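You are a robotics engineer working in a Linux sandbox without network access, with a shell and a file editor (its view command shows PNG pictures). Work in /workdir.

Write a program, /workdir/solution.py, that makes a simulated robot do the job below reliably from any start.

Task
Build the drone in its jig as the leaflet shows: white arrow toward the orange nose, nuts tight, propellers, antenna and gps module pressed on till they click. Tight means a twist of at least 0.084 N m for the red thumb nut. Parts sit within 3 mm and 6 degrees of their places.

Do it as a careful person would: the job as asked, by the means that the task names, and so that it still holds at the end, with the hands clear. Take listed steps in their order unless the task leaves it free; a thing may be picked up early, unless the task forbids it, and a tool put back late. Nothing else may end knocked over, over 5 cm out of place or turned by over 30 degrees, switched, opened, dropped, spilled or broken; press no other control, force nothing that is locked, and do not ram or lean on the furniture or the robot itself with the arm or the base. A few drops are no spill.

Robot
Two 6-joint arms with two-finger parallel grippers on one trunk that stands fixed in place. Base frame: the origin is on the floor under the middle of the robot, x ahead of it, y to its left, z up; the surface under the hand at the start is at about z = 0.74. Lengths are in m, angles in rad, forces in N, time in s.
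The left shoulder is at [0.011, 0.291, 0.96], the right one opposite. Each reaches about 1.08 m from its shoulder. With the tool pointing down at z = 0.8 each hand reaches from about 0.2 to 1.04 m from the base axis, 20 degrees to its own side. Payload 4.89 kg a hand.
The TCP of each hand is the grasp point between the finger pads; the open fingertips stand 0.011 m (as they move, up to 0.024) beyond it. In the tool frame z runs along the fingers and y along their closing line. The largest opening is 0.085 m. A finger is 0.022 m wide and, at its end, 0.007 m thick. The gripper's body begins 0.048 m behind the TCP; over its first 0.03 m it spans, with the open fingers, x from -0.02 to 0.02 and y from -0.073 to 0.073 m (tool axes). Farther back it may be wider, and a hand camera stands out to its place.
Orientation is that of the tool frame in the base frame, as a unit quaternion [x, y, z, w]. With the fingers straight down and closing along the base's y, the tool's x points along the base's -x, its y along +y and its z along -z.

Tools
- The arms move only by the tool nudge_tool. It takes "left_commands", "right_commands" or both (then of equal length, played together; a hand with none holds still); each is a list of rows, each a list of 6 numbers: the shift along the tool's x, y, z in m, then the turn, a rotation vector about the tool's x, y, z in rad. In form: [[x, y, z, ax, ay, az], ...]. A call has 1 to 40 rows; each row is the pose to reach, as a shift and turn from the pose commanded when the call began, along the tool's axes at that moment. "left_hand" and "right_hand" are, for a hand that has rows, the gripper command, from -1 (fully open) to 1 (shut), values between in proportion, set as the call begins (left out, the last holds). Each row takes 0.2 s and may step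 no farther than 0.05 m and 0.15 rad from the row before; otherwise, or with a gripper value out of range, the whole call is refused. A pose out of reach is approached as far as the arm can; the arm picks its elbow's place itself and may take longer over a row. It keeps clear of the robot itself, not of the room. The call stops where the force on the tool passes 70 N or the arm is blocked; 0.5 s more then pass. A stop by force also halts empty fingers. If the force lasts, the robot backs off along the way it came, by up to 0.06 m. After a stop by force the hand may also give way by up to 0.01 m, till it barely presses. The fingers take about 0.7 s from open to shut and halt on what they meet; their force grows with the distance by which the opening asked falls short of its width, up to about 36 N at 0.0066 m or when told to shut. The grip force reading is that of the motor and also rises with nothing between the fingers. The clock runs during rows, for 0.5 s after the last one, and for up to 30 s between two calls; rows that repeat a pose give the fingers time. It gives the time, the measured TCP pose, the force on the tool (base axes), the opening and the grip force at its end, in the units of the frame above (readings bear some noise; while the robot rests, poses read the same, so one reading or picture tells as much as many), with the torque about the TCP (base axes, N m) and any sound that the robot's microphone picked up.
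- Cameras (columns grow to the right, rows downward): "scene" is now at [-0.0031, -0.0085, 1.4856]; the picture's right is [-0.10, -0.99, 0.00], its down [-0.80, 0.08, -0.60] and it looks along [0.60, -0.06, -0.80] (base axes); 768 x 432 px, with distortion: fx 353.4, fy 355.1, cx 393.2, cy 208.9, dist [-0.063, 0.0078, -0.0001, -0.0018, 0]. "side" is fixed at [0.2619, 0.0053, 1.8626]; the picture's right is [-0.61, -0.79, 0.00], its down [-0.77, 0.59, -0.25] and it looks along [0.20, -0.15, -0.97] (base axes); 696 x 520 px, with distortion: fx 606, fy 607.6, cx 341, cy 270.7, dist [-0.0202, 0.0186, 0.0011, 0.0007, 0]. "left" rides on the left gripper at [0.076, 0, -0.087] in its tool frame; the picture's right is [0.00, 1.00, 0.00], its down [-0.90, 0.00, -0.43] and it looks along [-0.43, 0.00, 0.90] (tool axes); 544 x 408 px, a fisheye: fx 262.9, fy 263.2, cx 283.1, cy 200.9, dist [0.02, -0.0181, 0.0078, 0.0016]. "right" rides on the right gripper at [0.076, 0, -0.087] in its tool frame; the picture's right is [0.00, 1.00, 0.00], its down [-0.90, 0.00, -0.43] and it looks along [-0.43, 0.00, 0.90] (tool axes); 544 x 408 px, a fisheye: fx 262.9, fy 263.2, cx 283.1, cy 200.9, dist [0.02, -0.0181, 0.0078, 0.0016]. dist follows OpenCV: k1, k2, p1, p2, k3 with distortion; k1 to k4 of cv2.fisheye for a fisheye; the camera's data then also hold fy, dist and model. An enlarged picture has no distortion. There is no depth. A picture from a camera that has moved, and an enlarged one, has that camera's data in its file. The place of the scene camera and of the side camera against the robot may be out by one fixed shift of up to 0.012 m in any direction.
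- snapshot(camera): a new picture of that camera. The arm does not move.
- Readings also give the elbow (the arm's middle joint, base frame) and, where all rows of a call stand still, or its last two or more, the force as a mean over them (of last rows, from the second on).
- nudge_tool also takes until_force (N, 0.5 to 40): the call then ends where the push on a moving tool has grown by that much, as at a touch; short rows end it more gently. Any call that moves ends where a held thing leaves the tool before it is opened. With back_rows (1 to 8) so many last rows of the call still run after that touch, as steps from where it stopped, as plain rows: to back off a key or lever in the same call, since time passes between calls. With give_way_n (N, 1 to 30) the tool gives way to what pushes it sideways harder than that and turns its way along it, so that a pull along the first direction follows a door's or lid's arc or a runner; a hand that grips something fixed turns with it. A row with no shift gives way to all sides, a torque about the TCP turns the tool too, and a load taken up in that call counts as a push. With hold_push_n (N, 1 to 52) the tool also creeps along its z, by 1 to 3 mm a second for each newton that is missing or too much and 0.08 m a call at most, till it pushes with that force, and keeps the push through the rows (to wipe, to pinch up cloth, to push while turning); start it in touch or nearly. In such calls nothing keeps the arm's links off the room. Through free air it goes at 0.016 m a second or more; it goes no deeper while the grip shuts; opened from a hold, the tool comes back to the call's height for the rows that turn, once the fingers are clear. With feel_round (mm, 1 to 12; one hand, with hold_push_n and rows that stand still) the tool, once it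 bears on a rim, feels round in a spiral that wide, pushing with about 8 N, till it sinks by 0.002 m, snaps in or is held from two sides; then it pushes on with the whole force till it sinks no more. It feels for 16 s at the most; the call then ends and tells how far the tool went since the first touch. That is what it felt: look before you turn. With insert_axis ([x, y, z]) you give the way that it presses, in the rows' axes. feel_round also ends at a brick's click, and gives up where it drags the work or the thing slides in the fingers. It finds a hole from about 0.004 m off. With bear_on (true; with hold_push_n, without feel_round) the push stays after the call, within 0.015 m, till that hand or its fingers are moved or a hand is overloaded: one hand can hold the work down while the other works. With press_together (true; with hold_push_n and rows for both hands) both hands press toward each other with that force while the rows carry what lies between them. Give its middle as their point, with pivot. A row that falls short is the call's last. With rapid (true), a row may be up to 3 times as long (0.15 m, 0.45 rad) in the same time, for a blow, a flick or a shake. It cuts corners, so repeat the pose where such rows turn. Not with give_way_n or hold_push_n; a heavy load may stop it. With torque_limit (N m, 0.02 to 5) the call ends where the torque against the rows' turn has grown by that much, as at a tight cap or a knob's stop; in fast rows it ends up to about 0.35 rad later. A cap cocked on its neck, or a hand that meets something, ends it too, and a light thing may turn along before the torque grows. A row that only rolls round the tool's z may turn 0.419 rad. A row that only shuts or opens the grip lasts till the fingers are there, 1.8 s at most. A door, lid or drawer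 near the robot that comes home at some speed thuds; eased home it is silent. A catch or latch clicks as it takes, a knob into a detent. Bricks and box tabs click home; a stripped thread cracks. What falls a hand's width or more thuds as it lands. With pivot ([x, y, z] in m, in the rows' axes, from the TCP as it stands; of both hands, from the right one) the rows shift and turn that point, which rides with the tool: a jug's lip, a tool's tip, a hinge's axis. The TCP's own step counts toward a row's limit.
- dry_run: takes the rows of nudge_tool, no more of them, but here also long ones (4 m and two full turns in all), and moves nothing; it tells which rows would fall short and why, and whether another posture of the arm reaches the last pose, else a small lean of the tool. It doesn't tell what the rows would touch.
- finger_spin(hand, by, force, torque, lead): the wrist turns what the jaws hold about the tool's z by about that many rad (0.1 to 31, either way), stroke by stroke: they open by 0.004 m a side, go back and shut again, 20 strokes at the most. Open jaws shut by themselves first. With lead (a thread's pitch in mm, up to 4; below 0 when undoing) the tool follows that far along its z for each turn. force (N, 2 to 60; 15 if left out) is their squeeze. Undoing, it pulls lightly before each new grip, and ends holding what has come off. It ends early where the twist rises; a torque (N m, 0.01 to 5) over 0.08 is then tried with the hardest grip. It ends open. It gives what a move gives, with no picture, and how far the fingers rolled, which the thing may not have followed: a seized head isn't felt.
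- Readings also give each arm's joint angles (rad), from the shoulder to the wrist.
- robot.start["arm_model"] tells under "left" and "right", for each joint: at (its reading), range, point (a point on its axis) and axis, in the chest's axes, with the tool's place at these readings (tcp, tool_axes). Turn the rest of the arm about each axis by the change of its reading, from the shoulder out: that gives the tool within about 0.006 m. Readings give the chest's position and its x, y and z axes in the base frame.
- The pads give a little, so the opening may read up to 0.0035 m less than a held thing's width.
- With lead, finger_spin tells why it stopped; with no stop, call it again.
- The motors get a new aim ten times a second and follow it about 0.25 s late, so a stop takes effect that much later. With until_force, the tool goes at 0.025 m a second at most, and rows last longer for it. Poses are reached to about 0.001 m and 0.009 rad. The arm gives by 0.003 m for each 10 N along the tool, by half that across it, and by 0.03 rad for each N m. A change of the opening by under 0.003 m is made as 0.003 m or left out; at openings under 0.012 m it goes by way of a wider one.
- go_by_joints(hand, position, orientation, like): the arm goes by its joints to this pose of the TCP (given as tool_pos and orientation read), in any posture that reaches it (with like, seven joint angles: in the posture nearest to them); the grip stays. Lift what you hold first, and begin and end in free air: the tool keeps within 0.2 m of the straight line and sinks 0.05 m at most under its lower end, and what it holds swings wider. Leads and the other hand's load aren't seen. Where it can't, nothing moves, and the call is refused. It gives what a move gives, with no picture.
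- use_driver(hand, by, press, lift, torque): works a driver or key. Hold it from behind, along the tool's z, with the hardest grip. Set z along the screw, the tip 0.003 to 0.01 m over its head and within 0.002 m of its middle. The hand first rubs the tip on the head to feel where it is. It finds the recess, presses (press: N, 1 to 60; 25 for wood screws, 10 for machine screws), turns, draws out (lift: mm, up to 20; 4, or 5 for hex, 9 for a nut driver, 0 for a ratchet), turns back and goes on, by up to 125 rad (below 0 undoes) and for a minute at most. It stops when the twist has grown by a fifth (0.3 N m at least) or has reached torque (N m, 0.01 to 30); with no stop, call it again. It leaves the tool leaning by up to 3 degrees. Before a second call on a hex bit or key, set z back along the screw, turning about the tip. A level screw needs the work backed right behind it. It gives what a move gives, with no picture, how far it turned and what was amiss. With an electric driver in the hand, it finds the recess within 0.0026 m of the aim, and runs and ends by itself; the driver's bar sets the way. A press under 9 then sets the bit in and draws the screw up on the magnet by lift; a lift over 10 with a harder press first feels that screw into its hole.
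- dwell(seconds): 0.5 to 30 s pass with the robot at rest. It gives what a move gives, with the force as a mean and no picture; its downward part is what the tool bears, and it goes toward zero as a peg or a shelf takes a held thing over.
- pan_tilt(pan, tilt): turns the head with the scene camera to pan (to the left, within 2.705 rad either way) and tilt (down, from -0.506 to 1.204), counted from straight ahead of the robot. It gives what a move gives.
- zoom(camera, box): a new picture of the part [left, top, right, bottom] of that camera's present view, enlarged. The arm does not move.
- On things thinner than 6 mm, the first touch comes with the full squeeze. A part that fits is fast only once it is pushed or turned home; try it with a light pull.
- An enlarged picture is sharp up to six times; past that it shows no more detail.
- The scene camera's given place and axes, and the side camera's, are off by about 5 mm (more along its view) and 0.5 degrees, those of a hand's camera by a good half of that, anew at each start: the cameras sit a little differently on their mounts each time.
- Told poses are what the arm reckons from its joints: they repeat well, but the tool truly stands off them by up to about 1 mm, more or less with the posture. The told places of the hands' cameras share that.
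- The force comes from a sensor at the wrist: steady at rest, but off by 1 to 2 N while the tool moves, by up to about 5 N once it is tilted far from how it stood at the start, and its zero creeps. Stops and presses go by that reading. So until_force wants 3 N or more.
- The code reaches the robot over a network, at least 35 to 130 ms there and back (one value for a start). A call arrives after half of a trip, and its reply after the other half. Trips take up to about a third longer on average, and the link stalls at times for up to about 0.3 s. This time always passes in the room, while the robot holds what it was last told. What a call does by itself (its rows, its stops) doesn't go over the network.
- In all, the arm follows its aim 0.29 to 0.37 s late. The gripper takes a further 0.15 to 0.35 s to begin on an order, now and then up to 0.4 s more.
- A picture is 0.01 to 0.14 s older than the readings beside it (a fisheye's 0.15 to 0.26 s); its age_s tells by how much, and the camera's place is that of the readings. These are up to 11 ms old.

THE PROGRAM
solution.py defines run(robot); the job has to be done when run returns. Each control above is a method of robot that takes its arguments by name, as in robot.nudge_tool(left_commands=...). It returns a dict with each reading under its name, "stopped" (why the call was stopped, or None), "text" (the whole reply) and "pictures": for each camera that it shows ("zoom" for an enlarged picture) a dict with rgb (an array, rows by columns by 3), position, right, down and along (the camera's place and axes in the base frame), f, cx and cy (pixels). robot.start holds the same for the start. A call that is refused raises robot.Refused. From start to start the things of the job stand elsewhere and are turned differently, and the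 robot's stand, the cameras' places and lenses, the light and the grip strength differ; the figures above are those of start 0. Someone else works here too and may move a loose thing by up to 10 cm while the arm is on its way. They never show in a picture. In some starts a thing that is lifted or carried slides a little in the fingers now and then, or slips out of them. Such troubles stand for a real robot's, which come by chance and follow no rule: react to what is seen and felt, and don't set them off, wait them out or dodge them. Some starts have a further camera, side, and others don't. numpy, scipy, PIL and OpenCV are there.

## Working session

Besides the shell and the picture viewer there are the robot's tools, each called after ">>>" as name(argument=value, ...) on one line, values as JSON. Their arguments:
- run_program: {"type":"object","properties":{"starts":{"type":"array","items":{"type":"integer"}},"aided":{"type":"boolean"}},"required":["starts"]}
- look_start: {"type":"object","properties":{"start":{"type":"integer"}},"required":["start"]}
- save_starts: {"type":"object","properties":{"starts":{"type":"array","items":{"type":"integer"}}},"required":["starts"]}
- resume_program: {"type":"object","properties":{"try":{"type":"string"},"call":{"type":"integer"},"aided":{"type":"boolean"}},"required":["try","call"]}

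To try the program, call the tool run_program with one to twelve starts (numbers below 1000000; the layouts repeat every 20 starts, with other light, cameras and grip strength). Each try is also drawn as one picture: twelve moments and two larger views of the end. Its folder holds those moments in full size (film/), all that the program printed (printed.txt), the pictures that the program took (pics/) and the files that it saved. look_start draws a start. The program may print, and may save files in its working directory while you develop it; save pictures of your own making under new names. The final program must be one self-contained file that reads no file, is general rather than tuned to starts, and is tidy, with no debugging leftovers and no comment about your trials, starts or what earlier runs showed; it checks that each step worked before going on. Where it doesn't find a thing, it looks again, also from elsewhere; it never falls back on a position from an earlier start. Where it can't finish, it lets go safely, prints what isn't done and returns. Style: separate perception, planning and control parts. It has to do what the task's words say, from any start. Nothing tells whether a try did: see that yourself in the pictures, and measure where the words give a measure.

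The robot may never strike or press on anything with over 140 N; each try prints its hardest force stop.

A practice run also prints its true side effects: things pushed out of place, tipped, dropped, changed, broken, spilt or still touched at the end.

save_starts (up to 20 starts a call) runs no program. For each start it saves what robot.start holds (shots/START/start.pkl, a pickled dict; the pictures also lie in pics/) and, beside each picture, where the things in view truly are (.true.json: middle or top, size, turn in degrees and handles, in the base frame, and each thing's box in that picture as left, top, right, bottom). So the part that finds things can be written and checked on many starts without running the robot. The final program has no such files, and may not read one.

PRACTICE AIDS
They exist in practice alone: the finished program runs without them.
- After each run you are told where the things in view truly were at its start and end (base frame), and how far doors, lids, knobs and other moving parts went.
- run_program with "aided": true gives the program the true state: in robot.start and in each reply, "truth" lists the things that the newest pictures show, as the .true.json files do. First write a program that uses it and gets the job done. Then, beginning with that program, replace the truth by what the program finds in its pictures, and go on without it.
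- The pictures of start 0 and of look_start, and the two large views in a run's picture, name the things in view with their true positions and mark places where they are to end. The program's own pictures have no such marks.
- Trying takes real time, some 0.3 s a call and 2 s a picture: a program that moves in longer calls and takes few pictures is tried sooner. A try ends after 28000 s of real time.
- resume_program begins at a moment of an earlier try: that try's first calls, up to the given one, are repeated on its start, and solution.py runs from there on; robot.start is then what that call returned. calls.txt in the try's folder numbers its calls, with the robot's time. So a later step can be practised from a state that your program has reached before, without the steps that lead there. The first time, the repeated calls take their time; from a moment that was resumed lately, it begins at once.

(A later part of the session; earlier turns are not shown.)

```bash
cd /workdir && sed -n 330,640p src/c_perception.py
```

```text
def fit_edges(views, shape, guess, spread, reach=1.2, others=(), mount_spread=(0, 0)):
    """The pose near guess, as the last view has it, at which the part's edges lie on those of the pictures.

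    spread tells how far off guess may be (sideways, upward, in tilt, in heading); others are the
    poses and solids of things that may hide it.  The views may sway a little against each other;
    with mount_spread, the mount of their camera is corrected as well.
    """
    last, views = views[-1], [copy(view) for view in views]
    sways = [SWAY if len(views) > 1 else (0, 0)] * len(views)
    doubt = np.r_[np.array(spread)[[0, 0, 1, 2, 2, 3]], np.repeat([mount_spread, *sways], 3)] + 1e-7
    firmness, moved, place = np.diag(doubt ** -2.0), np.zeros(len(doubt)), guess
    stages = [r for r in (3.0, 2.0, 1.2, 0.8, 0.5, 0.35, 0.22, 0.15) if r <= reach]
    for stage, width in enumerate(stages):
        if stage in (0, len(stages) - 3):
            shown = [visible_edges(view, shape, place, others) for view in views]
        terms = [(*found, np.c_[slopes, np.kron(own, slopes[:, 6:])])
                 for view, some, own in zip(views, shown, np.eye(len(views))) if some.any()
                 for *found, slopes in [edge_terms(view, shape, place, some, width)]]
        if not terms:
            return Fit(guess, 0.0)
        offsets, strengths, slopes = (np.vstack(column) for column in zip(*terms))
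        change = np.zeros(len(doubt))
        for _ in range(6):
            belief = strengths * np.exp(-0.5 * ((offsets - (slopes @ change)[:, None]) / width) ** 2)
            belief /= belief.sum(axis=1, keepdims=True) + 3
            noise = max(0.3, width) ** 2
            change = np.linalg.solve((slopes.T * belief.sum(axis=1)) @ slopes / noise + firmness,
                                     slopes.T @ (belief * offsets).sum(axis=1) / noise - firmness @ moved)
        moved += change
        place = place @ shift(*shape.middle) @ twist(change[:6]) @ shift(*-shape.middle)
        for view, sway in zip(views, change[12:].reshape(-1, 6)):
            view.mount = view.mount @ twist(change[6:12] + sway)
    mount = last.mount @ twist(moved[6:12])
    pixel = np.mean([view.depth(apply(place, shape.middle)) / view.focal[0] for view in views])
    on_edge = (np.abs(offsets - (slopes @ change)[:, None]) < max(0.22, 0.9 * pixel)) & (strengths > 1.5)
    support = on_edge.any(axis=1).sum() / max(len(offsets), 45)
    return Fit(last.told @ mount @ inverse(views[-1].pose) @ place, support, len(offsets), mount)


def best_fit(fits):
    return max(fits, key=lambda fit: fit.support, default=Fit(np.eye(4), 0.0))


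def locate(views, shape, guess, slack, others=()):
    """The exact pose of a loose part within slack of guess: lying as usual if that fits, else like guess."""
    likeness, rough = polish(views, shape, *match(views, shape, guess, slack))
    if likeness < LEAST_LIKENESS:
        return Fit(guess, 0.0)
    pivot = np.array(shape.key_point)
    level = shift(*apply(rough, pivot)) @ spin(heading(rough))
    usual = best_fit(fit_edges(views, shape, level @ pitch(angle) @ shift(*-pivot),
                               (2, 3, 0.01 if shape.stubby else 0.1, 0.05), 2.0, others)
                     for angle in shape.leans if tilt(guess) < 1)
    if usual.support > 0.78:
        return usual
    tipped = best_fit(fit_edges(views, shape, start, (2, 3, 0.1, 0.05), 2.0, others) for start in (guess, rough))
    return tipped if tipped.support > usual.support + 0.06 else usual


def search(views, shape, guess, slack, most, known, others):
    """The exact pose of a part in two views: within slack of guess, or farther off at any height, tilted by up to most."""
    points, near = [], apply(guess, shape.key_point)
    for pair in itertools.product(*(new_patches(view, shape, known)[:6] for view in views)):
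        point, miss = meeting_point(views, pair)
        if miss < 0.4 * shape.key_radius and TABLE_Z - 5 < point[2] < MAT_Z + 100:
            points.append(point)
    sightings = []
    for point, bound in itertools.product(sorted(points, key=lambda point: apart(point, near))[:3], (0, most)):
        places = [shift(*point) @ attitude for attitude in attitudes(shape, bound)]
        places = [place for place in places if lowest(shape, place) > TABLE_Z - 0.7 * shape.key_radius]
        sightings += [(likeness - 0.03 * tilt(place), place) for likeness, place in recognise(views, shape, places, bound, 6)]
    sightings.sort(key=lambda sighting: -sighting[0])
    fits = [locate(views, shape, guess, slack, others)] + [locate(views, shape, place, 6, others) for _, place in sightings[:8]]
    count = max(fit.points for fit in fits) + 1
    return max(fits, key=lambda fit: (1.5 * (fit.support - 0.4) * fit.points / count
                                      + match(views, shape, fit.pose, 1)[0] - 0.03 * tilt(fit.pose)))


def locate_held(view, shape, guess):
    """The pose of a part in the fingers: as it was gripped if that fits, else sunk or swung between the pads."""
    turning = 0.02 if shape.symmetry else 1e-4
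    firm = fit_edges([view], shape, guess, (1, 0.3, 0.004 if shape.stubby else 0.04, turning), 2.0)
    if firm.support > 0.7:
        return firm
    pads = view.tool @ shift(z=18)
    slips = [shift(z=-sunk) @ pads @ pitch(angle) @ inverse(pads) @ guess
             for sunk in (0, 2, 4, 6, 8) for angle in np.linspace(-0.3, 0.3, 7)]
    slips = sorted(slips, key=lambda slip: -slide(view, shape, slip, 1.5)[0])[:10]
    slid = best_fit(fit_edges([view], shape, slip, (1, 1, 0.02 if shape.stubby else 0.08, turning), 2.0)
                    for slip in [guess, *slips])
    return slid if slid.support > firm.support + 0.1 else firm


def locate_seated(view, shape, seat, others):
    """The pose of a part that has been let go in its seat; a propeller may have turned meanwhile."""
    turn = 0.0
    if shape.symmetry == 3:
        turn = max(np.linspace(-1, 1, 41), key=lambda angle: slide(view, shape, seat @ spin(angle), 2)[0])
    return fit_edges([view], shape, seat @ spin(turn), (0.5, 1, 0.02, 0.03), 2.0, others)


def calibrate(views, guess):
    """The base plate's pose and the camera's mount, from pictures taken all around the plate."""
    seen = []
    for view in views:
        _, rough = polish([view], FRAME, *slide(view, FRAME, guess, 12))
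        seen.append(fit_edges([view], FRAME, rough, (3, 3, 0.03, 0.05)).pose)

    def misfit(x):
        back = inverse(seen[0] @ twist(x[:6]))
        gaps = [untwist(back @ view.told @ twist(x[6:]) @ inverse(view.pose) @ place)
                for view, place in zip(views, seen)]
        return np.r_[(np.array(gaps) * [1, 1, 0.5, 100, 100, 200]).ravel(), x[6:] * np.repeat([0.03, 15], 3)]

    x = least_squares(misfit, np.zeros(12)).x
    for view in views:
        view.mount = twist(x[6:])
    return fit_edges(views, FRAME, seen[0] @ twist(x[:6]), (3, 3, 0.002, 0.05), 0.5, mount_spread=(3, 0.006))


# The bench: the mat, the parts on and around it, and whatever else stands there.

@dataclass(eq=False)
class Item:
    shape: Shape
    pose: np.ndarray
    mounted: bool = False
    moves: int = 0      # how often it has been put aside

    @property
    def key(self):
        return apply(self.pose, self.shape.key_point)


def joined(carrier, items):
    """A shape, in the carrier's axes, that has the edges of these items too."""
    shape = copy(carrier.shape)
    for item in items:
        place, rods = inverse(carrier.pose) @ item.pose, item.shape.rods
        shape.edge(apply(place, item.shape.points), item.shape.tangents @ place[:3, :3].T)
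        shape.rods = np.vstack([shape.rods, np.c_[apply(place, rods[:, :3]), rods[:, 3:6] @ place[:3, :3].T, rods[:, 6]]])
    return shape


def locate_carrier(views, carrier, mounted, others):
    """The pose of the part that is to carry another one; the base plate is known by all that is mounted on it."""
    shape = joined(carrier, [item for item in mounted if item is not carrier]) if carrier.shape is FRAME else carrier.shape
    still = fit_edges(views, shape, carrier.pose, (0.4, 0.2, 0.002, 0.004), 0.8, others)
    if still.support > 0.6:
        return still
    moved = fit_edges(views, shape, carrier.pose, (3, 0.2, 0.002, 0.02), 3.0, others)
    return moved if moved.support > still.support + 0.08 else still


def grid(low, high, cell):
    """Middles of the cells of a map, indexed by x and y."""
    return np.stack(np.meshgrid(*(np.arange(a, b, cell) for a, b in zip(low, high)), indexing="ij"), axis=-1)


def sample(image, pixels):
    columns, rows = np.clip(np.round(pixels), 0, np.array(image.shape[::-1]) - 1).astype(int).T
    return image[rows, columns]


def find_mat(views, otherwise):
    """The four corners of the blue mat, if the views show it."""
    cells = grid((150, -1000), (1300, 1000), 4.0)
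    points, blue = at_height(cells.reshape(-1, 2), MAT_Z), np.zeros(cells.shape[:2], bool)
    for view in views:
        pixels = view.project(points)
        blue |= (view.covers(pixels) & (sample(view.colour("mat"), pixels) > 0.5)).reshape(blue.shape)
    blue = cv2.morphologyEx(blue.astype(np.uint8), cv2.MORPH_OPEN, np.ones((5, 5)))
    count, labels, stats, _ = cv2.connectedComponentsWithStats(cv2.morphologyEx(blue, cv2.MORPH_CLOSE, np.ones((9, 9))))
    if count < 2 or stats[1:, cv2.CC_STAT_AREA].max() < 3000:
        return otherwise
    largest = labels == 1 + stats[1:, cv2.CC_STAT_AREA].argmax()
    return cv2.boxPoints(cv2.minAreaRect(cells[largest].astype(np.float32))).astype(float)


def is_new(view, shape, point, known):
    """Whether a patch of the part's telling colour, seen at point, belongs to none of the known items."""
    pixel = view.project(point)[0]
    return all(apart(view.on_level(pixel, item.key[2]), item.key) > 0.8 * max(shape.key_radius, item.shape.key_radius) + 2
               for item in known if shape.key_colour in (solid.colour for solid in item.shape.solids))


def new_patches(view, shape, known):
    return [point for point in key_patches(view, shape) if is_new(view, shape, point, known)]


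def find_items(views, shape, count, most, known, doubt):
    """The count likeliest parts of this shape, tilted by up to most, besides the known items.

    doubt(shape, point) counts against a sighting at a point.
    """
    def likeliest(sightings):
        found = []
        for merit, likeness, place, view in sorted(sightings, key=lambda sighting: -sighting[0]):
            item = Item(shape, place)
            if likeness > LEAST_LIKENESS and is_new(view, shape, item.key, known + [other for _, other in found]):
                found.append((merit, item))
        return found[:count]

    def sight(view, point, bound):
        pixel = view.project(point)[0]
        places = [shift(*view.on_level(pixel, max(point[2], MAT_Z - lowest(shape, attitude)))) @ attitude
                  for attitude in attitudes(shape, bound)]
        return [(likeness - 0.1 * (bound > 0) - doubt(shape, apply(place, shape.key_point)), likeness, place, view)
                for likeness, place in recognise([view], shape, places, bound, keep=1)]

    patches = [(view, point) for view in views
               for point in [p for p in new_patches(view, shape, known) if doubt(shape, p) < 1][:count + 12]]
    upright = [sight(view, point, 0)[0] for view, point in patches]
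    clear = [item for merit, item in likeliest(upright) if merit > GOOD_LIKENESS]
    if len(clear) == count:
        return clear
    unclear = [patches[k] for k in np.argsort([-sighting[0] for sighting in upright])
               if is_new(patches[k][0], shape, patches[k][1], clear)]
    return [item for _, item in likeliest(sum((sight(*patch, most) for patch in unclear[:8]), upright))]


class Bench:
    """What is where: the items, and a map of the heights around them."""

    CELL = 2.0

    def __init__(self, mat):
        self.mat, self.items = mat, []
        self.misses, self.failed_grips = [], []     # sightings that a close look didn't confirm; tool poses
        self.fallen = set()                         # shapes of which a part may lie in any way
        self.low = mat.min(axis=0) - 240
        self.cells = grid(self.low, mat.max(axis=0) + 240, self.CELL)
        on_mat = inside(mat, self.cells.reshape(-1, 2)).reshape(self.cells.shape[:2]).astype(np.uint8)
        self.inland = self.CELL * cv2.distanceTransform(on_mat, cv2.DIST_L2, 3)     # distance to the mat's edge
        self.floor = np.where(on_mat, MAT_Z, TABLE_Z).astype(np.float32)
        self.clutter = on_mat == 0

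    def doubt(self, shape, point):
        """How much it tells against a sighting that it lies far off the mat, or where a close look found nothing."""
        outside = -cv2.pointPolygonTest(self.mat.astype(np.float32), tuple(map(float, point[:2])), True)
        misses = sum(miss.shape is shape and apart(miss.key, point) < 15 for miss in self.misses)
        return 0.8 * (1 - 0.7 ** misses) + np.interp(outside, [20, 150, 160], [0, 0.19, 1])

    def most_tilt(self, shape):
        return np.pi if shape in self.fallen else 1.7 if shape.topples else 0.8

    @property
    def mounted(self):
        return [item for item in self.items if item.mounted]

    def loose(self, shape=None):
        return [item for item in self.items if not item.mounted and shape in (None, item.shape)]

    def covers(self, besides, near):
        """Poses and solids of the other items near a pose: they may hide a part there."""
        return [(item.pose, item.shape.solids) for item in self.items
                if item is not besides and apart(item.pose, near) < 150]

    def take_stock(self, views, known=()):
        """Find anew all parts that are still needed, besides the known ones."""
        self.items = self.mounted + list(known)
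        for shape in PARTS:
            needed = shape.count - sum(item.shape is shape for item in self.items)
            if needed > 0:
                self.items += find_items(views, shape, needed, self.most_tilt(shape), self.items, self.doubt)
        self.note_clutter(views)

    def note_clutter(self, views):
        """Mark where the nearest picture shows neither bare mat or table nor one of the items."""
        points = np.dstack([self.cells, self.floor]).reshape(-1, 3)
        nearest = np.full(len(points), np.inf)
        for view in views:
            drawn = np.zeros_like(view.blind(2), np.uint8)
            for item in self.items:
                for solid in item.shape.solids:
                    fill_hull(drawn, view.project(apply(item.pose, solid.corners)) / 2, 1)
            pixels, distance = view.project(points), np.linalg.norm(points - view.eye, axis=1)
            shown = np.flatnonzero(view.covers(pixels) & ~sample(view.blind(2), pixels / 2) & (distance < nearest))
            explained, mat, wood = (sample(image, pixels[shown] / 2) > 0.3 for image in (
                cv2.dilate(drawn, np.ones((5, 5))), view.colour("mat", 2), view.colour("wood", 2)))
            self.clutter.flat[shown] = ~(explained | mat | wood & (self.inland.flat[shown] < 10))
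            nearest[shown] = distance[shown]

    def heights(self, besides=()):
        """The height map without some items; clutter is taken to be the taller the wider it is."""
        clutter = cv2.morphologyEx(self.clutter.astype(np.uint8), cv2.MORPH_OPEN, np.ones((2, 2)))
        width = cv2.distanceTransform(cv2.morphologyEx(clutter, cv2.MORPH_CLOSE, np.ones((7, 7))), cv2.DIST_L2, 3)
        tallest = np.where(self.cells[..., 0] < self.mat[:, 0].min(), 0, 200)    # in front lies the room's floor
        heights = self.floor + np.minimum(2.5 * self.CELL * width + 3 * (width > 0), tallest)
        layers = [apply(item.pose, solid.corners) for item in self.items if item not in besides
                  for solid in item.shape.solids]
        drawn = np.zeros_like(self.floor)
        for corners in sorted(layers, key=lambda corners: corners[:, 2].max()):
            fill_hull(drawn, self.index(corners), corners[:, 2].max())
        return np.maximum(heights, drawn).astype(np.float32)

    def index(self, points):
        return (points[:, 1::-1] - self.low[::-1]) / self.CELL

    def clearance(self, heights, points):
        """How far each point stands above the height map."""
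        return points[:, 2] - sample(heights, self.index(points))
```

```bash
cd /workdir && cat src/d_planning.py src/e_control.py
```

```text
# ======================================================================================
# Planning
# ======================================================================================

FINGER_GAP = 3.0        # between each pad and a part before the fingers shut
MOST_ROLL = 2.85        # of the wrist, either way
MOST_LEAN = 1.15        # of the hand against the vertical
DETOUR = 12.0           # the cost of putting a part aside to take it anew


class ArmModel:
    """The links of one arm, to tell how a tool pose stretches it and rolls its wrist."""

    def __init__(self, start, name):
        model = start["arm_model"][name]
        chest = shift(*1000 * np.array(start["chest position"]))
        chest[:3, :3] = np.array(start["chest axes"]).T
        points = apply(chest, 1000 * np.array([*model["point"], model["tcp"]]))
        axes = np.array(model["axis"]) @ chest[:3, :3].T
        self.shoulder = points[0]
        self.length = np.linalg.norm(np.cross(np.diff(points[[1, 3, 4]], axis=0), axes[1]), axis=1).sum()
        self.sideways = (points[5] - points[0]) @ axes[1]
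        self.wrist = abs((points[7] - points[4]) @ axes[5])
        self.hand = abs((points[7] - points[5]) @ axes[6])

    def bend(self, tool):
        """At a tool pose: the length that the arm has to spare, its wrist's roll and the wrist's height."""
        zx, zy, zz = tool[:3, 2]
        x, y, z = tool[:3, 3] - self.hand * tool[:3, 2] - self.shoulder
        swing = np.arctan2(y, x) - np.arcsin(self.sideways / max(np.hypot(x, y), abs(self.sideways)))
        c, s = np.cos(swing), np.sin(swing)
        outward = np.array([-zz * c, -zz * s, zx * c + zy * s])
        outward /= np.linalg.norm(outward)
        wrist = np.array([x + self.sideways * s, y - self.sideways * c, z]) - self.wrist * outward
        roll = np.arctan2(outward @ tool[:3, 1], -outward @ tool[:3, 0])
        return self.length - np.linalg.norm(wrist), roll, wrist[2] + self.shoulder[2]

    def strain(self, tool):
        """A cost for working at a tool pose and a little above it; infinite if the arm can't."""
        spare, roll, height = self.bend(tool)
        if spare < 16 or abs(roll) > MOST_ROLL or height < MAT_Z + 125 or lean(tool) > MOST_LEAN:
            return np.inf
        return 60 / spare + 0.4 * abs(roll) + 4 * lean(tool) ** 2

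    def within_reach(self, tool, pivot):
        """A tool pose, swung about pivot toward the shoulder as far as it takes to reach it."""
        axis = np.cross(pivot - self.shoulder, (0, 0, 1)) / apart(pivot, self.shoulder)
        for angle in np.arange(0, 0.75, 0.05):
            swung = shift(*pivot) @ pose(turn=angle * axis) @ shift(*-pivot) @ tool
            if self.bend(swung)[0] > 16:
                break
        return swung

    def turn_between(self, start, end):
        """The turn about the vertical from start to end that keeps the wrist within its range."""
        needed = self.bend(start)[1] - self.bend(end)[1]
        return needed + wrap(heading(end) - heading(start) - needed)


def viewpoint(point, side, offset=(35, 0, 110)):
    """The tool pose, fingers down, in whose axes point lies at offset."""
    return tool_down(point, side) @ shift(*-np.array(offset, float))


def between(start, end, share, turn):
    """A pose on the way from start to end that turns by turn about the vertical."""
    rest = Rotation.from_matrix((spin(turn) @ start)[:3, :3].T @ end[:3, :3]).as_rotvec()
    result = spin(share * turn) @ start @ pose(turn=share * rest)
    result[:3, 3] = start[:3, 3] + share * (end[:3, 3] - start[:3, 3])
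    return result


def face_points(corners, spacing=4.0):
    """Points around and in the middle of a face."""
    points = [corners.mean(axis=0)]
    for a, b in zip(corners, np.roll(corners, -1, axis=0)):
        points += list(np.linspace(a, b, int(np.linalg.norm(b - a) / spacing) + 1, endpoint=False))
    return np.array(points)


@lru_cache(maxsize=None)
def gripper_points(opening):
    camera, wrist = Solid(rectangle(22, 95, -22, 22), -110, -72, None), Solid(circle(0, 0, 42), -290, -118, None)
    solids = [*gripper_solids(opening), camera, wrist]
    return np.vstack([face_points(at_height(solid.outline, solid.top)) for solid in solids])


@lru_cache(maxsize=None)
def part_points(shape):
    return np.vstack([face_points(face) for solid in shape.solids for face in np.split(solid.corners, 2)])


def fouls(item, tool, width):
    """Whether the gripper, at a tool pose, meets the item anywhere but between its pads."""
    points = apply(inverse(tool) @ item.pose, part_points(item.shape))
    return any(((points > solid.corners.min(axis=0)) & (points < solid.corners.max(axis=0))).all(axis=1).any()
               for opening in (width + 2, width + 2 * FINGER_GAP) for solid in gripper_solids(opening))


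def crowding(bench, heights, tool, opening):
    """A cost for how deep the gripper reaches into the height map."""
    depth = np.clip(1.0 - bench.clearance(heights, apply(tool, gripper_points(round(opening)))), 0, 8)
    return depth.max() + 0.2 * depth.sum()


def route(bench, heights, start, end, turn, points):
    """Poses from start to end, or to above it, that keep these points of the tool clear of the height map."""
    count = int(max(apart(start, end) / 15, abs(turn) / 0.15, angle_between(start, end) / 0.1)) + 2
    poses = [between(start, end, share, turn) for share in np.linspace(0, 1, count)]
    widened = cv2.dilate(heights, np.ones((9, 9)))
    needed = np.array([p[2, 3] + max(0, 7 - bench.clearance(widened, apply(p, points)).min()) for p in poses])
    level = np.minimum(np.maximum.accumulate(needed), np.maximum.accumulate(needed[::-1])[::-1])
    level = np.maximum(level, np.maximum(np.r_[level[1:], level[-1]], np.r_[level[0], level[:-1]]))
    return [shift(z=z - p[2, 3]) @ p for p, z in zip(poses, level)]


@lru_cache(maxsize=None)
def seat_turns(shape):
    """The turns about its axis with which a part fits its seat."""
    count = 12 if shape.symmetry in (0, 3) else shape.symmetry
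    return [spin(2 * np.pi * k / count) for k in range(count)]


def seat_of(place):
    return place.carrier.item.pose @ place.seat


@dataclass
class Plan:
    hand: "Hand"
    item: Item
    grip: Grip
    lift: float
    cost: float
    place: Place = None         # None if the item is only to be put aside
    turn: np.ndarray = None     # of the part about its axis, in its seat

    @property
    def grasp(self):
        """The tool's pose when it takes the item."""
        return shift(z=self.lift) @ self.item.pose @ self.grip.tool

    @property
    def held(self):
        """The part's pose in the tool's axes."""
        return inverse(self.grasp) @ self.item.pose

    @property
    def seat(self):
        return seat_of(self.place) @ self.turn


def sits(shape, where, seat):
    error = untwist(inverse(seat) @ (where if shape.symmetry in (1, 4) else turned_like(where, seat)))
    return np.abs(error[:3]).max() < 2.5 and np.abs(error[3:]).max() < 0.08


def on_its_way_in(item, place):
    """The seat, turned like the item, if the item is on its bolts, shaft or socket already."""
    if place is None:
        return None
    offset = inverse(seat_of(place)) @ item.pose
    period = 2 * np.pi / item.shape.symmetry if item.shape.symmetry in (1, 4) else 1e-9
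    twisted = wrap(heading(offset), period)
    if apart(offset, (0, 0)) < 2.5 and offset[2, 3] < place.depth - 2 and offset[2, 2] > 0.98 and abs(twisted) < 0.12:
        return seat_of(place) @ spin(heading(offset) - twisted)
    return None


def failures(bench, tips):
    """How often grips have failed with the fingertips about there; one from the same direction counts twice."""
    return sum(1 + (angle_between(tips, other) < 0.2) for other in bench.failed_grips
               if apart(tips, other) < 7 and abs(tips[:3, 1] @ other[:3, 1]) > 0.9)


def ways_to_take(bench, heights, hands, item):
    """Plans, as yet without a place, for the grips that a hand reaches; the best first."""
    plans, least = [], np.inf
    for grip in sorted(item.shape.grips, key=lambda grip: grip.cost):
        lowest_tool = item.pose @ grip.tool
        if grip.cost > least and not grip.mounts or lean(lowest_tool) > MOST_LEAN or abs(lowest_tool[2, 1]) > 0.7:
            continue
        for lift in np.linspace(0, grip.lift, 3):
            tool = shift(z=lift) @ lowest_tool
            strains = [hand.arm.strain(tool) + apart(hand.pose, tool) / 250 for hand in hands]
            cost = (grip.cost + lift + crowding(bench, heights, tool, grip.width + 2 * FINGER_GAP)
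                    + 7 * failures(bench, tool @ shift(z=tip_length(grip.width))))
            if grip.mounts or cost + min(strains) < least and not fouls(item, tool, grip.width):
                least = min(least, cost + min(strains))
                plans += [Plan(hand, item, grip, lift, cost + strain) for hand, strain in zip(hands, strains) if strain < np.inf]
    return sorted(plans, key=lambda plan: plan.cost)


def plan_move(bench, hands, item, place):
    """The best way to bring an item to a place, or else aside; None if no hand reaches it."""
    heights = bench.heights([item])
    takes = ways_to_take(bench, heights, hands, item)
    if not takes:
        return None
    best = replace(takes[0], cost=takes[0].cost + DETOUR * (1 + 3 * item.moves + 4 * (item.shape is ANTENNA)))
    for take in takes if place else []:
        if take.cost < best.cost and take.grip.mounts:
            tool = inverse(take.held)
            for turn in seat_turns(item.shape):
                put = seat_of(place) @ turn @ tool
                cost = take.cost + take.hand.arm.strain(put)
                for opening in (take.grip.width, take.grip.width + 8):
                    cost += crowding(bench, heights, put, opening) / 2 if cost < best.cost else 0
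                if cost < best.cost:
                    best = replace(take, cost=cost, place=place, turn=turn)
    return best


def choose(bench, hands, items, places):
    """The best plan for any of the items: for one that is half in already, else for the nearest free place."""
    plans = []
    for item in items:
        begun = [place for place in places if on_its_way_in(item, place) is not None]
        crowds = {place: len(set(in_the_way(bench, place)) - {item}) for place in begun or places}
        place = min(crowds, key=lambda place: (crowds[place], apart(seat_of(place), item.pose)), default=None)
        if plan := plan_move(bench, hands, item, place):
            plans.append(replace(plan, cost=plan.cost + 20 * crowds.get(place, 0) - 1000 * len(begun)))
    return min(plans, key=lambda plan: plan.cost, default=None)


def in_the_way(bench, place, margin=14):
    """The loose items that lie under or close to the part of a place."""
    seat = seat_of(place)
    outline, items = apply(seat, part_points(place.shape))[:, :2], []
    for item in bench.loose():
        points = apply(item.pose, part_points(item.shape))
        points = points[points[:, 2] > seat[2, 3] - margin, :2]
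        stands = item.shape is ANTENNA and tilt(item.pose) < 0.3
        if not stands and apart(item.pose, seat) < 200 and cdist(outline, points).min(initial=margin) < margin:
            items.append(item)
    return items


def way_off(jig, shape, place):
    """The poses through which a part is lifted; one that hangs on a bolt is levelled about it and drawn off."""
    normal, poses, height = place[:3, 2], [place], 24
    for tip in apply(jig, np.array(BOLT_TIPS)):
        if tilt(place) < 0.8 and hidden(tip[None] - (0, 0, 45), tip, place, shape.solids)[0]:
            hole = tip + (0, 0, normal @ (apply(place, (0, 0, 2)) - tip) / normal[2])
            turn = np.cross(normal, (0, 0, 1)) / np.sinc(tilt(place) / np.pi)
            poses = [shift(*hole) @ pose(turn=share * turn) @ shift(*-hole) @ place for share in np.linspace(0, 1, 9)]
            rise = (apply(place, shape.corners) - apply(poses[-1], shape.corners))[:, 2].max()
            poses = [shift(z=z) @ turned_pose for z, turned_pose in zip(np.linspace(0, rise, 9), poses)]
            height = max(MAT_Z + BOLT_TOP + 4 - poses[-1][2, 3], 10)
            break
    return poses[1:] + [shift(z=z) @ poses[-1] for z in np.linspace(0, height, int(height / 5) + 2)[1:]]


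def look_back(setbacks):
    """How far back from the mat's middle to survey it; after setbacks, from other places."""
    return (0, 0, 70, -60)[setbacks % 4]


def resting_pose(shape, held, opening):
    """A held part on level ground at the origin, as nearly upright as the hand can set it down."""
    upright = pitch(shape.leans[len(shape.leans) // 2]) @ shift(*-shape.middle)
    tool, points = upright @ inverse(held), gripper_points(round(opening))
    axis = np.cross(tool[:3, 2], (0, 0, -1))
    for angle in np.arange(0, lean(tool) + 0.1, 0.1):
        place = pose(turn=angle * axis / (np.linalg.norm(axis) + 1e-9)) @ upright
        place = shift(z=-lowest(shape, place)) @ place
        heights = apply(place @ inverse(held), points)[:, 2]
        if lean(place @ inverse(held)) < MOST_LEAN - 0.1 and (heights > np.where(points[:, 2] > -10, -7, 3)).all():
            break
    return place


def free_spot(bench, hands, hand, jig):
    """A pose on the mat, clear of the drone and handy for both arms, for what a hand holds."""
    item, heights = hand.item, bench.heights([hand.item])
    cells, resting = bench.cells[::6, ::6].reshape(-1, 2), resting_pose(item.shape, hand.held, hand.opening + 8)
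    radius = np.linalg.norm(item.shape.corners - item.shape.middle, axis=1).max() + 20 * (tilt(resting) > 0.3)
    bare = (heights == MAT_Z) & (bench.inland > 15)
    room = bench.CELL * cv2.distanceTransform(bare.astype(np.uint8), cv2.DIST_L2, 3)[::6, ::6].ravel() - radius
    costs = (cdist(cells, [other.arm.shoulder[:2] for other in hands]).max(axis=1)
             + 0.5 * np.linalg.norm(cells - item.key[:2], axis=1) + 20 * np.maximum(22 - room, 0)
             + 20 * np.maximum(135 + radius - np.linalg.norm(cells - jig[:2, 3], axis=1), 0))
    options = []
    for k, angle in itertools.product(np.argsort(costs)[:60], ALL_ROUND[::2]):
        spot = shift(*cells[k], MAT_Z) @ spin(angle) @ resting
        tool = spot @ inverse(hand.held)
        room_cost = crowding(bench, heights, shift(z=8) @ tool, hand.opening + 8)
        options.append((costs[k] / 20 + hand.arm.strain(tool) + room_cost, spot))
    return min(options, key=lambda option: option[0])[1]


def approach_length(bench, plan):
    """From how far back the open fingers come at a part: clear of it and of what is around."""
    heights, width = bench.heights([plan.item]), plan.grip.width
    length = min(tip_length(width) - apply(plan.held, plan.item.shape.corners)[:, 2].min() + 14, 55)
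    while length < 100 and crowding(bench, heights, plan.grasp @ shift(z=10 - length), width + 2 * FINGER_GAP):
        length += 10
    return length


# ======================================================================================
# Control
# ======================================================================================

class Mishap(Exception):
    """A step didn't work out; it may be tried again."""


class Dropped(Mishap):
    def __init__(self, item):
        super().__init__(f"the {item.shape.name} has slipped out of the fingers")
        self.item = item


class Rig:
    """The robot and its newest readings."""

    def __init__(self, robot):
        self.robot, self.readings = robot, dict(robot.start)
        self.hands = [Hand(self, "left"), Hand(self, "right")]

    def call(self, name, **arguments):
        try:
            reply = getattr(self.robot, name)(**arguments)
        except self.robot.Refused as refusal:
            raise Mishap(f"{name} was refused: {refusal}") from refusal
        self.readings.update(reply)
        return reply


class Hand:
    """One arm with its gripper and camera."""

    def __init__(self, rig, name):
        self.rig, self.name = rig, name
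        self.arm = ArmModel(rig.robot.start, name)
        self.side = np.sign(self.arm.shoulder[1])
        self.mount = np.eye(4)      # where the camera truly sits against its told place
        self.bias = np.zeros(3)     # where the tool truly stands against its told place
        self.lens = View(rig.robot.start["pictures"][name], self.mount, self.pose, self.opening)
        self.item, self.held = None, None       # what the fingers hold, and its pose in the tool's axes
        self.parked = False

    def reading(self, key):
        return self.rig.readings[f"{self.name}_{key}"]

    @property
    def pose(self):
        matrix = shift(*1000 * np.array(self.reading("tool_pos")) + self.bias)
        matrix[:3, :3] = Rotation.from_quat(self.reading("orientation")).as_matrix()
        return matrix

    @property
    def opening(self):
        return 1000 * self.reading("grip_width")

    def facing(self, tool):
        """The direction of the camera's side at a tool pose, if the wrist can keep it with the fingers down."""
        roll = self.arm.bend(tool_down(tool[:3, 3], heading(tool)))[1]
        return heading(tool) + roll - np.clip(roll, -2.6, 2.6)

    def sight(self):
        """The camera's whole view from where the hand stands, without a picture."""
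        view = copy(self.lens)
        view.told, view.mount = self.pose @ inverse(view.tool) @ view.told, self.mount
        view.tool, view.gripper = self.pose, gripper_solids(self.opening)
        return view

    def look(self, things, margin):
        """An enlarged picture of what can be seen of these items, with a margin (mm) around them."""
        view = self.sight()
        pixels = np.vstack([view.project(apply(things[0].pose, things[0].shape.middle)),
                            *(edge_pixels(view, thing.shape, thing.pose) for thing in things)])
        low, high = pixels.min(axis=0), pixels.max(axis=0)
        scale = view.focal[0] / np.linalg.norm(things[0].key - view.eye)
        half = np.clip((high - low).max() / 2 + margin * scale, 45, 125)
        middle = np.clip((low + high) / 2, half, view.size - half)
        return self.zoom([*middle - half, *middle + half])

    def zoom(self, box):
        reply = self.rig.call("zoom", camera=self.name, box=[float(edge) for edge in box])
        return View(reply["pictures"]["zoom"], self.mount, self.pose, self.opening, self.bias)

    def nudge(self, rows, opening, **options):
        self.parked = False
        if opening is not None:
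            options[f"{self.name}_hand"] = float(np.clip(1 - 2 * opening / MAX_OPENING, -1, 1))
        reply = self.rig.call("nudge_tool", **{f"{self.name}_commands": rows}, **options)
        if self.item and (self.opening < 3 or "left the tool" in (reply["stopped"] or "")):
            item, self.item = self.item, None
            item.pose = self.pose @ self.held
            raise Dropped(item)
        return reply

    def play(self, poses, opening=None, **options):
        """One call that takes the tool through these poses."""
        rows = np.array([untwist(inverse(self.pose) @ p) for p in poses]) * [1e-3, 1e-3, 1e-3, 1, 1, 1]
        return self.nudge(rows.tolist(), opening, **options)

    def follow(self, corners, opening=None, within=6.0):
        """Go through free air along a line of poses, gently with a load, and come to rest at the last."""
        poses = paced([self.pose, *corners], *((25, 0.2) if self.item else (70, 0.3)))
        poses += poses[-1:] * 2
        while poses:
            count = next((k for k, row in enumerate(poses[:40]) if angle_between(self.pose, row) > 2.7), 40)
            reply = self.play(poses[:count], opening, rapid=True)
            if reply["stopped"]:
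                raise Mishap(f"the {self.name} hand was stopped: {reply['stopped']}")
            poses = poses[count:]
        if np.linalg.norm((self.pose - corners[-1])[:3, 3]) > within:
            raise Mishap(f"the {self.name} hand fell short")

    def way_over(self, bench, target, opening):
        points = gripper_points(round(max(self.opening, opening or 0)))
        if self.item:
            points = np.vstack([points, apply(self.held, part_points(self.item.shape))])
        turn = self.arm.turn_between(self.pose, target)
        return route(bench, bench.heights([self.item]), self.pose, target, turn, points)

    def travel(self, bench, target, opening=None):
        """Go to a pose, over whatever stands between."""
        self.follow([*self.way_over(bench, target, opening), target], opening)

    def hover(self, bench, target, sight, opening=None):
        """Go as near to a pose as reach and room allow, still facing the point sight."""
        self.follow(self.way_over(bench, self.arm.within_reach(target, sight), opening), opening, within=np.inf)

    def advance(self, way, limit, pace=3.0):
        """Move straight by the vector way, pace mm a row, unless the push grows by limit first; end at ease."""
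        count = min(int(np.linalg.norm(way) / pace) + 1, 40)
        poses = [shift(*way * share) @ self.pose for share in np.arange(1, count + 1) / count]
        reply = self.play(poses, until_force=limit)
        lag = (poses[-1] - self.pose)[:3, 3]
        if not reply["stopped"] and np.linalg.norm(lag) > 1.5:
            self.play([shift(*-lag) @ self.pose])
        return reply

    def gap(self, seat):
        """How far the held part stands over its seat."""
        return (inverse(seat) @ self.pose @ self.held)[2, 3]

    def feel_round(self, way):
        """Press the held part along way and circle till it slips into its hole."""
        axis = self.pose[:3, :3].T @ way
        self.play([self.pose] * 2, hold_push_n=8, feel_round=2.5, insert_axis=axis.tolist())

    @property
    def roll_room(self):
        """How far the wrist may still roll about the tool's z, forward and back."""
        return np.array([MOST_ROLL, -MOST_ROLL]) - self.arm.bend(self.pose)[1]

    def roll(self, angle, lead=0.0, opening=None, **options):
        """Set the fingers, then turn about the tool's z, going along it by lead for each full turn."""
        angles = [0.0] * (4 if opening else 0) + np.linspace(0, angle, int(abs(angle) / 0.41) + 2)[1:].tolist()
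        return self.nudge([[0, 0, 1e-3 * lead * a / (2 * np.pi), 0, 0, a] for a in angles], opening, **options)

    def spin(self, angle, torque, lead):
        """Turn a nut stroke by stroke; tells how far the fingers rolled and whether the torque was reached."""
        reply = self.rig.call("finger_spin", hand=self.name, by=angle, force=20, torque=torque, lead=lead)
        return abs(reply["fingers rolled"]), "torque asked for" in (reply["stopped"] or "")

    def set_fingers(self, opening):
        return self.play([self.pose], opening)

    def let_go(self, distance):
        """Open the fingers a little and draw back."""
        self.item = None
        self.set_fingers(min(self.opening + 8, MAX_OPENING))
        self.follow([self.pose @ shift(z=-distance)], within=np.inf)


def paced(corners, longest, widest):
    """Rows along a line of poses, no longer and no wider than given, that stop at its sharp corners."""
    moves = np.array([untwist(inverse(a) @ b) for a, b in zip(corners, corners[1:])])
    steps = np.diff([corner[:3, 3] for corner in corners], axis=0)
    times = np.maximum(np.linalg.norm(steps, axis=1) / longest, np.linalg.norm(moves[:, 3:], axis=1) / widest)
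    upright = [np.hypot(*step[:2]) < 0.2 * abs(step[2]) for step in steps]
    rows = []
    for _, leg in itertools.groupby(np.flatnonzero(times > 1e-3), key=lambda k: upright[k]):
        leg = list(leg)
        ends = np.cumsum(times[leg])
        for moment in np.linspace(0, ends[-1], int(np.ceil(ends[-1])) + 1)[1:]:
            n = min(np.searchsorted(ends, moment), len(leg) - 1)
            k, share = leg[n], 1 - (ends[n] - moment) / times[leg[n]]
            rows.append(corners[k] @ twist(share * moves[k]))
        rows.append(rows[-1])
    return rows[:-1] or corners[-1:]
```

```bash
cd /workdir && cat src/f_job.py
```

```text
# ======================================================================================
# The job
# ======================================================================================

SURE, CLEAR = 0.5, 0.65         # share of a part's edges that pictures must confirm, and that one alone must
SURVEY_BOXES = ([100, 15, 315, 250], [251, 15, 466, 250])
TIGHT = 0.14            # N m, safely above what the task asks for
THREAD_PITCH = 0.7
CLICK_PUSHES = (28, 36)
PATIENCE = 14           # mishaps in a row before the job is given up


class Job:
    def __init__(self, robot):
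        self.rig = Rig(robot)
        self.hands = self.rig.hands
        self.bench = Bench(rectangle(400, 750, -450, 450))
        self.base = Place(FRAME, None, np.eye(4), 0)
        self.steps = leaflet(self.base)
        self.in_work = None     # the part last carried, about where the hand has left it

    @property
    def jig(self):
        return self.base.item.pose

    def nearest_hand(self, where):
        return min(self.hands, key=lambda hand: apart(hand.arm.shoulder, where))

    # Getting to know the bench.

    def look_out(self, hand, back, outward=0.0, opening=None):
        """Take a hand high over its half of the mat."""
        x, y = self.bench.mat.mean(axis=0)
        below = np.array([x - back, y + hand.side * (250 + outward), MAT_Z])
        hand.hover(self.bench, tool_down(below + (0, 0, 340 - outward / 3), np.pi) @ pitch(-0.12), below, opening)

    def park(self, hand):
        if not hand.parked:
            self.look_out(hand, 80, outward=130)
            hand.parked = True

    def make_room(self, hand):
        for other in self.hands:
            if other is not hand:
                self.park(other)

    def survey(self, back):
        """Pictures of the whole mat, two by each hand."""
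        views = {}
        for hand in sorted(self.hands, key=lambda hand: hand.pose[2, 3]):
            self.make_room(hand)
            self.look_out(hand, back, opening=MAX_OPENING)
            views[hand] = [hand.zoom(box) for box in SURVEY_BOXES]
        return views

    def look_at(self, hand, item, side, margin, offset=(35, 0, 110), opening=None):
        """A picture of an item from above."""
        middle = apply(item.pose, item.shape.middle)
        hand.hover(self.bench, viewpoint(middle, side, offset), middle, opening)
        return hand.look([item], margin)

    def calibrate(self, hand):
        """Measure the base plate from four sides, and with it how the hand's camera sits."""
        self.make_room(hand)
        views, frame, middle = [], self.base.item, apply(self.jig, (0, 0, 25))
        for side, tilt, offset in ((-1.6, 0, (40, 40, 90)), (0, 0.4, (20, 0, 100)),
                                   (0, -0.35, (0, 0, 100)), (1.6, 0, (40, -40, 90))):
            hand.hover(self.bench, tool_down(middle, np.pi + side) @ pitch(-tilt) @ shift(*-np.array(offset)), middle)
            views.append(hand.look([frame], 18))
        fit = calibrate(views, self.jig)
        if fit.support < 0.5:
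            raise Mishap("the base plate isn't seen clearly")
        hand.mount = fit.mount
        if not frame.mounted:
            frame.pose, frame.mounted = shift(*fit.pose[:2, 3], MAT_Z) @ spin(heading(fit.pose)), True
        hand.bias = hand.bias + (self.jig - fit.pose)[:3, 3]

    def begin(self, setbacks):
        """Find the mat, the jig and the parts."""
        self.bench = Bench(find_mat([hand.lens for hand in self.hands], self.bench.mat))
        self.bench.clutter[:] = False
        seen = self.survey(look_back(setbacks))
        views = sum(seen.values(), [])
        self.bench = Bench(find_mat(views, self.bench.mat))
        self.bench.items = find_items(views, FRAME, 1, 0, [], self.bench.doubt)
        self.bench.note_clutter(views)
        if not self.bench.items:
            raise Mishap("the jig isn't seen")
        self.base.item = self.bench.items[0]
        for hand in list(seen)[::-1]:
            self.calibrate(hand)
            for view in seen[hand]:
                view.mount = hand.mount
        self.bench.take_stock(views)

    # Taking a part.

    def plan(self, shape, items, places):
        """The best way to bring one of the items to one of the places, or aside."""
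        plan = choose(self.bench, self.hands, items, places)
        if items and not plan:
            self.inspect(self.nearest_hand(items[0].pose), items[0], np.pi)
            plan = choose(self.bench, self.hands, items, places)
        if not plan:
            self.bench.misses += items
            raise Mishap(f"no {shape.name} is {'within reach' if items else 'seen'}")
        return plan

    def find_near(self, views, item, slack):
        """How an item lies, near where it is thought to be, in two views."""
        known = [other for other in self.bench.items if other is not item]
        return search(views, item.shape, item.pose, slack, self.bench.most_tilt(item.shape), known,
                      self.bench.covers(item, item.pose))

    def inspect(self, hand, item, side):
        """Look closely at a loose item, if need be from two places, and note how it lies and what is around it."""
        self.make_room(hand)
        views = [self.look_at(hand, item, side, 45)]
        fit = locate(views, item.shape, item.pose, 10, self.bench.covers(item, item.pose))
        if fit.support < CLEAR or tilt(fit.pose) > 0.35 or item.shape in self.bench.fallen:
            views.append(self.look_at(hand, item, side, 45, offset=(0, -45 * hand.side, 110)))
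            fit = self.find_near(views, item, 10)
        if fit.support < SURE:
            self.bench.misses.append(item)
            raise Mishap(f"the {item.shape.name} isn't where it was seen")
        item.pose = fit.pose
        self.bench.note_clutter(views)
        return views

    def take(self, plan):
        """Grip the item where it lies; returns the plan as it stands after a close look."""
        item, shape, looking = plan.item, plan.item.shape, plan.hand
        views = self.inspect(looking, item, looking.facing(plan.grasp))
        plan = self.plan(shape, [item], [plan.place] if plan.place else [])
        hand, width, over = plan.hand, plan.grip.width, approach_length(self.bench, plan)
        self.make_room(hand)
        self.bench.failed_grips.append(plan.grasp @ shift(z=tip_length(width)))
        hand.travel(self.bench, plan.grasp @ shift(z=-over), width + 2 * FINGER_GAP)
        fit = locate([*views, hand.look([item], 10)], shape, item.pose, 8, self.bench.covers(item, item.pose))
        if fit.support < SURE or differ(shape, fit.pose, item.pose) > 0.3:
            raise Mishap(f"the {shape.name} has moved")
        item.pose = fit.pose
        hand.follow([plan.grasp @ shift(z=10 - over)])
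        hand.advance((plan.grasp - hand.pose)[:3, 3], 6, pace=5)
        if (inverse(plan.grasp) @ hand.pose)[2, 3] < -max(2.5, plan.grip.lift - plan.lift + 1):
            raise Mishap(f"the fingers met something on their way to the {shape.name}")
        hand.set_fingers(0)
        if abs(hand.opening - width + 0.5) > 3:
            hand.set_fingers(max(hand.opening, width) + 2 * FINGER_GAP)
            raise Mishap(f"the fingers missed the {shape.name}")
        hand.item, hand.held = item, plan.held
        hand.held[[0, 2], 3] = (inverse(hand.pose) @ item.pose)[[0, 2], 3]
        if on_its_way_in(item, plan.place) is None:
            self.lift(hand)
        self.bench.failed_grips.pop()
        return plan

    def pull(self, hand, poses, limit):
        """Take the held part through these poses, unless it is caught."""
        item = hand.item
        if hand.play([where @ inverse(hand.held) for where in poses], until_force=limit)["stopped"]:
            hand.let_go(30)
            raise Mishap(f"the {item.shape.name} is caught")

    def lift(self, hand):
        self.pull(hand, way_off(self.jig, hand.item.shape, hand.pose @ hand.held), 12)

    def put_aside(self, hand):
        """Set what the hand holds down on a free spot of the mat, as upright as can be."""
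        item = hand.item
        item.pose = hand.pose @ hand.held
        spot = free_spot(self.bench, self.hands, hand, self.jig)
        hand.travel(self.bench, shift(z=16) @ spot @ inverse(hand.held))
        hand.advance(np.array([0, 0, -24.0]), 3, pace=1.5)
        item.pose, item.moves, self.in_work = spot, item.moves + 1, None
        if lean(hand.pose) > 0.4:
            self.bench.fallen.add(item.shape)
        hand.let_go(30)

    # Mounting a part.

    def look_at_carrier(self, plan):
        """Measure the part that is to carry the held one, while it isn't hidden yet."""
        hand, carrier = plan.hand, plan.place.carrier.item
        above = plan.seat @ shift(z=plan.place.depth + 19) @ inverse(hand.held)
        hand.hover(self.bench, shift(*turned((-45, 0), heading(above))) @ above, plan.seat[:3, 3])
        plan.item.pose = hand.pose @ hand.held
        view = hand.look([carrier], 8)
        fit = fit_edges([view], carrier.shape, carrier.pose, (1, 0.4, 0.02, 0.03), 2.0,
                        self.bench.covers(carrier, carrier.pose))
        if fit.support < SURE:
            raise Mishap(f"the {carrier.shape.name} isn't seen in its place")
        carrier.pose = fit.pose
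        return view

    def see_seat(self, plan, views):
        """Where the views show the seat; should the drone have shifted, the bench's map follows it."""
        carrier = plan.place.carrier.item
        fit = locate_carrier(views, carrier, self.bench.mounted, self.bench.covers(carrier, carrier.pose))
        if fit.support < 0.2:
            raise Mishap(f"the {carrier.shape.name} isn't seen in its place")
        if fit.support < 0.35:
            return plan.seat
        if carrier.shape is FRAME and apart(fit.pose, carrier.pose) > 1.2:
            motion = shift(*fit.pose[:2, 3], MAT_Z) @ spin(heading(fit.pose)) @ inverse(carrier.pose)
            for item in self.bench.mounted:
                item.pose = motion @ item.pose
        return fit.pose @ plan.place.seat @ plan.turn

    def line_up(self, plan, views):
        """Hold the part straight over its seat, as a picture of both shows it; returns the seat."""
        hand, item, carrier = plan.hand, plan.item, plan.place.carrier.item
        above = shift(z=plan.place.depth + 4)
        hand.travel(self.bench, plan.seat @ above @ inverse(hand.held))
        for _ in range(4):
            item.pose = hand.pose @ hand.held
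            wide, close = hand.look([item, carrier], 6), hand.look([item], 10)
            fit = locate_held(close, item.shape, item.pose)
            if fit.support < SURE or abs(hand.opening - plan.grip.width) > 3.5:
                raise Mishap(f"the {item.shape.name} doesn't lie well in the fingers")
            item.pose, hand.held = fit.pose, inverse(hand.pose) @ fit.pose
            seat = self.see_seat(plan, [*views, wide])
            error = untwist(inverse(seat @ above) @ item.pose)
            if (np.abs(error) > (0.5, 0.5, 1, 0.008, 0.008, 0.008)).any():
                hand.follow([seat @ above @ inverse(hand.held)])
            if np.abs(error[:3]).max() < 1.5 and np.abs(error[3:]).max() < 0.02:
                return seat
        raise Mishap(f"the {item.shape.name} can't be lined up")

    def lower(self, plan, seat, feel):
        """Lower the part onto its bolts, shaft or socket; tells whether it got as far as it should."""
        hand, place, down = plan.hand, plan.place, -seat[:3, 2]
        if hand.gap(seat) > place.depth:
            hand.advance(down * 8.5, 4, pace=1.2)
        if hand.gap(seat) > max(place.depth - 3, place.proud):
            if not feel:
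                return False
            hand.feel_round(down)
        if hand.gap(seat) > 5:
            hand.advance(down * (hand.gap(seat) - 3), 8)
        hand.advance(down * (hand.gap(seat) + 2.5), 4, pace=1.2)
        if hand.gap(seat) > place.proud and feel:
            hand.feel_round(down)
        return hand.gap(seat) < place.proud

    def bring(self, plan):
        """Carry the held part to its place and lower it; returns its seat."""
        hand = plan.hand
        views = [] if plan.place.carrier is self.base else [self.look_at_carrier(plan)]
        for attempt in range(4):
            seat = self.line_up(plan, views)
            if self.lower(plan, seat, feel=attempt > 0):
                return seat
            rises = np.linspace(0, plan.place.depth + 5 - hand.gap(seat), 8)[1:]
            self.pull(hand, [shift(*seat[:3, 2] * rise) @ hand.pose @ hand.held for rise in rises], 6)
        raise Mishap(f"the {plan.item.shape.name} doesn't go on")

    def screw_down(self, hand):
        """Run the nut down with a light grip, then tighten it."""
        hand.roll(hand.roll_room[0], hold_push_n=3)
        for _ in range(6):
            hand.roll(hand.roll_room[1], opening=21)
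            hand.roll(hand.roll_room[0], THREAD_PITCH, opening=11)
            if hand.opening < 11.7:
                raise Mishap("the thumb nut has come off its bolt")
        hand.roll(hand.roll_room[1] / 2, opening=21)
        for _ in range(5):
            turned, tight = hand.spin(12, TIGHT, THREAD_PITCH)
            if tight and turned < 0.5:
                return
        raise Mishap("the thumb nut doesn't get tight")

    def press_home(self, hand, seat):
        for push in CLICK_PUSHES:
            if "snap" in hand.advance(-seat[:3, 2] * (hand.gap(seat) + push), push, pace=1.5)["text"]:
                return
        if hand.gap(seat) > 0.5:
            raise Mishap("the part doesn't click home")

    def mount(self, plan):
        """Bring the held part to its place, fasten it and check that it sits."""
        hand, item, place = plan.hand, plan.item, plan.place
        seat, self.in_work = on_its_way_in(item, place), item
        if seat is None:
            seat = self.bring(plan)
        elif not self.lower(plan, seat, feel=True):
            raise Mishap(f"the {item.shape.name} is stuck")
        hand.item, item.pose = None, seat
        try:
            if place.fastening == "screw":
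                self.screw_down(hand)
            elif place.fastening == "click":
                self.press_home(hand, seat)
        finally:
            hand.let_go(place.depth + 15)
        fit = locate_seated(hand.look([item], 10), item.shape, seat, self.bench.covers(item, seat))
        if fit.support < SURE or not sits(item.shape, fit.pose, seat):
            raise Mishap(f"the {item.shape.name} doesn't sit in its place")
        item.pose, item.mounted, place.item, self.in_work = fit.pose, True, item, None

    def fill_one(self, places):
        """Mount one part of a step; if need be, first put it aside, or what lies where it is to go."""
        for _ in range(PATIENCE):
            items = [self.in_work] if self.in_work else max((self.bench.loose(place.shape) for place in places), key=len)
            shape = (items or places)[0].shape
            plan = self.plan(shape, items, [place for place in places if place.shape is shape])
            blockers = [item for item in in_the_way(self.bench, plan.place) if item is not plan.item] if plan.place else []
            plan = self.take(self.plan(blockers[0].shape, blockers[:1], []) if blockers else plan)
            if plan.place:
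                return self.mount(plan)
            self.put_aside(plan.hand)
        raise Mishap(f"there is no way to mount the {shape.name}")

    # Going on after a mishap.

    def free_hands(self):
        """Put down what the hands still hold, and take them up from the work."""
        for hand in self.hands:
            if hand.item:
                self.lift(hand)
                self.put_aside(hand)
            elif hand.pose[2, 3] < MAT_Z + 150:
                hand.let_go(35)

    def find_again(self):
        """The part last carried, if it is found near where the hand has left it."""
        item, self.in_work = self.in_work, None
        if item is None:
            return []
        self.bench.fallen.add(item.shape)
        hand, spot = self.nearest_hand(item.pose), np.r_[item.key[:2], MAT_Z + 25]
        self.make_room(hand)
        views = []
        for offset in ((35, 0, 120), (-10, -40 * hand.side, 120)):
            hand.hover(self.bench, viewpoint(spot, np.pi, offset), spot, MAX_OPENING)
            views.append(hand.look([Item(item.shape, shift(*spot - item.key) @ item.pose)], 80))
        fit = self.find_near(views, item, 12)
        if fit.support < CLEAR:
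            return []
        self.in_work = Item(item.shape, fit.pose, moves=item.moves)
        return [self.in_work]

    def recover(self, setbacks):
        self.free_hands()
        if self.base.item and self.base.item.mounted:
            known = self.find_again()
            self.bench.take_stock(sum(self.survey(look_back(setbacks)).values(), []), known)

    def persist(self, action):
        """Carry out an action; after a mishap, see how things stand and try again."""
        for setbacks in range(PATIENCE):
            try:
                if setbacks:
                    self.recover(setbacks)
                return action(setbacks)
            except Mishap as mishap:
                print(f"Trying again: {mishap}.")
                if isinstance(mishap, Dropped):
                    self.in_work = mishap.item
        raise Mishap("too many mishaps in a row")

    def do(self, places):
        while empty := [place for place in places if place.item is None]:
            self.persist(lambda _: self.fill_one(empty))

    def withdraw(self):
        self.free_hands()
        for hand in sorted(self.hands, key=lambda hand: hand.pose[2, 3]):
            self.park(hand)

    def run(self):
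        try:
            self.persist(self.begin)
            for places in self.steps:
                self.do(places)
            print("The drone is built.")
        except Mishap as mishap:
            missing = Counter(place.shape.name for places in self.steps for place in places if place.item is None)
            print(f"Giving up: {mishap}. Not mounted: {', '.join(f'{n} {name}' for name, n in missing.items())}.")
        for _ in range(3):
            try:
                return self.withdraw()
            except Mishap as mishap:
                print(f"The hands aren't clear yet: {mishap}.")


def run(robot):
    cv2.setNumThreads(1)
    Job(robot).run()
```

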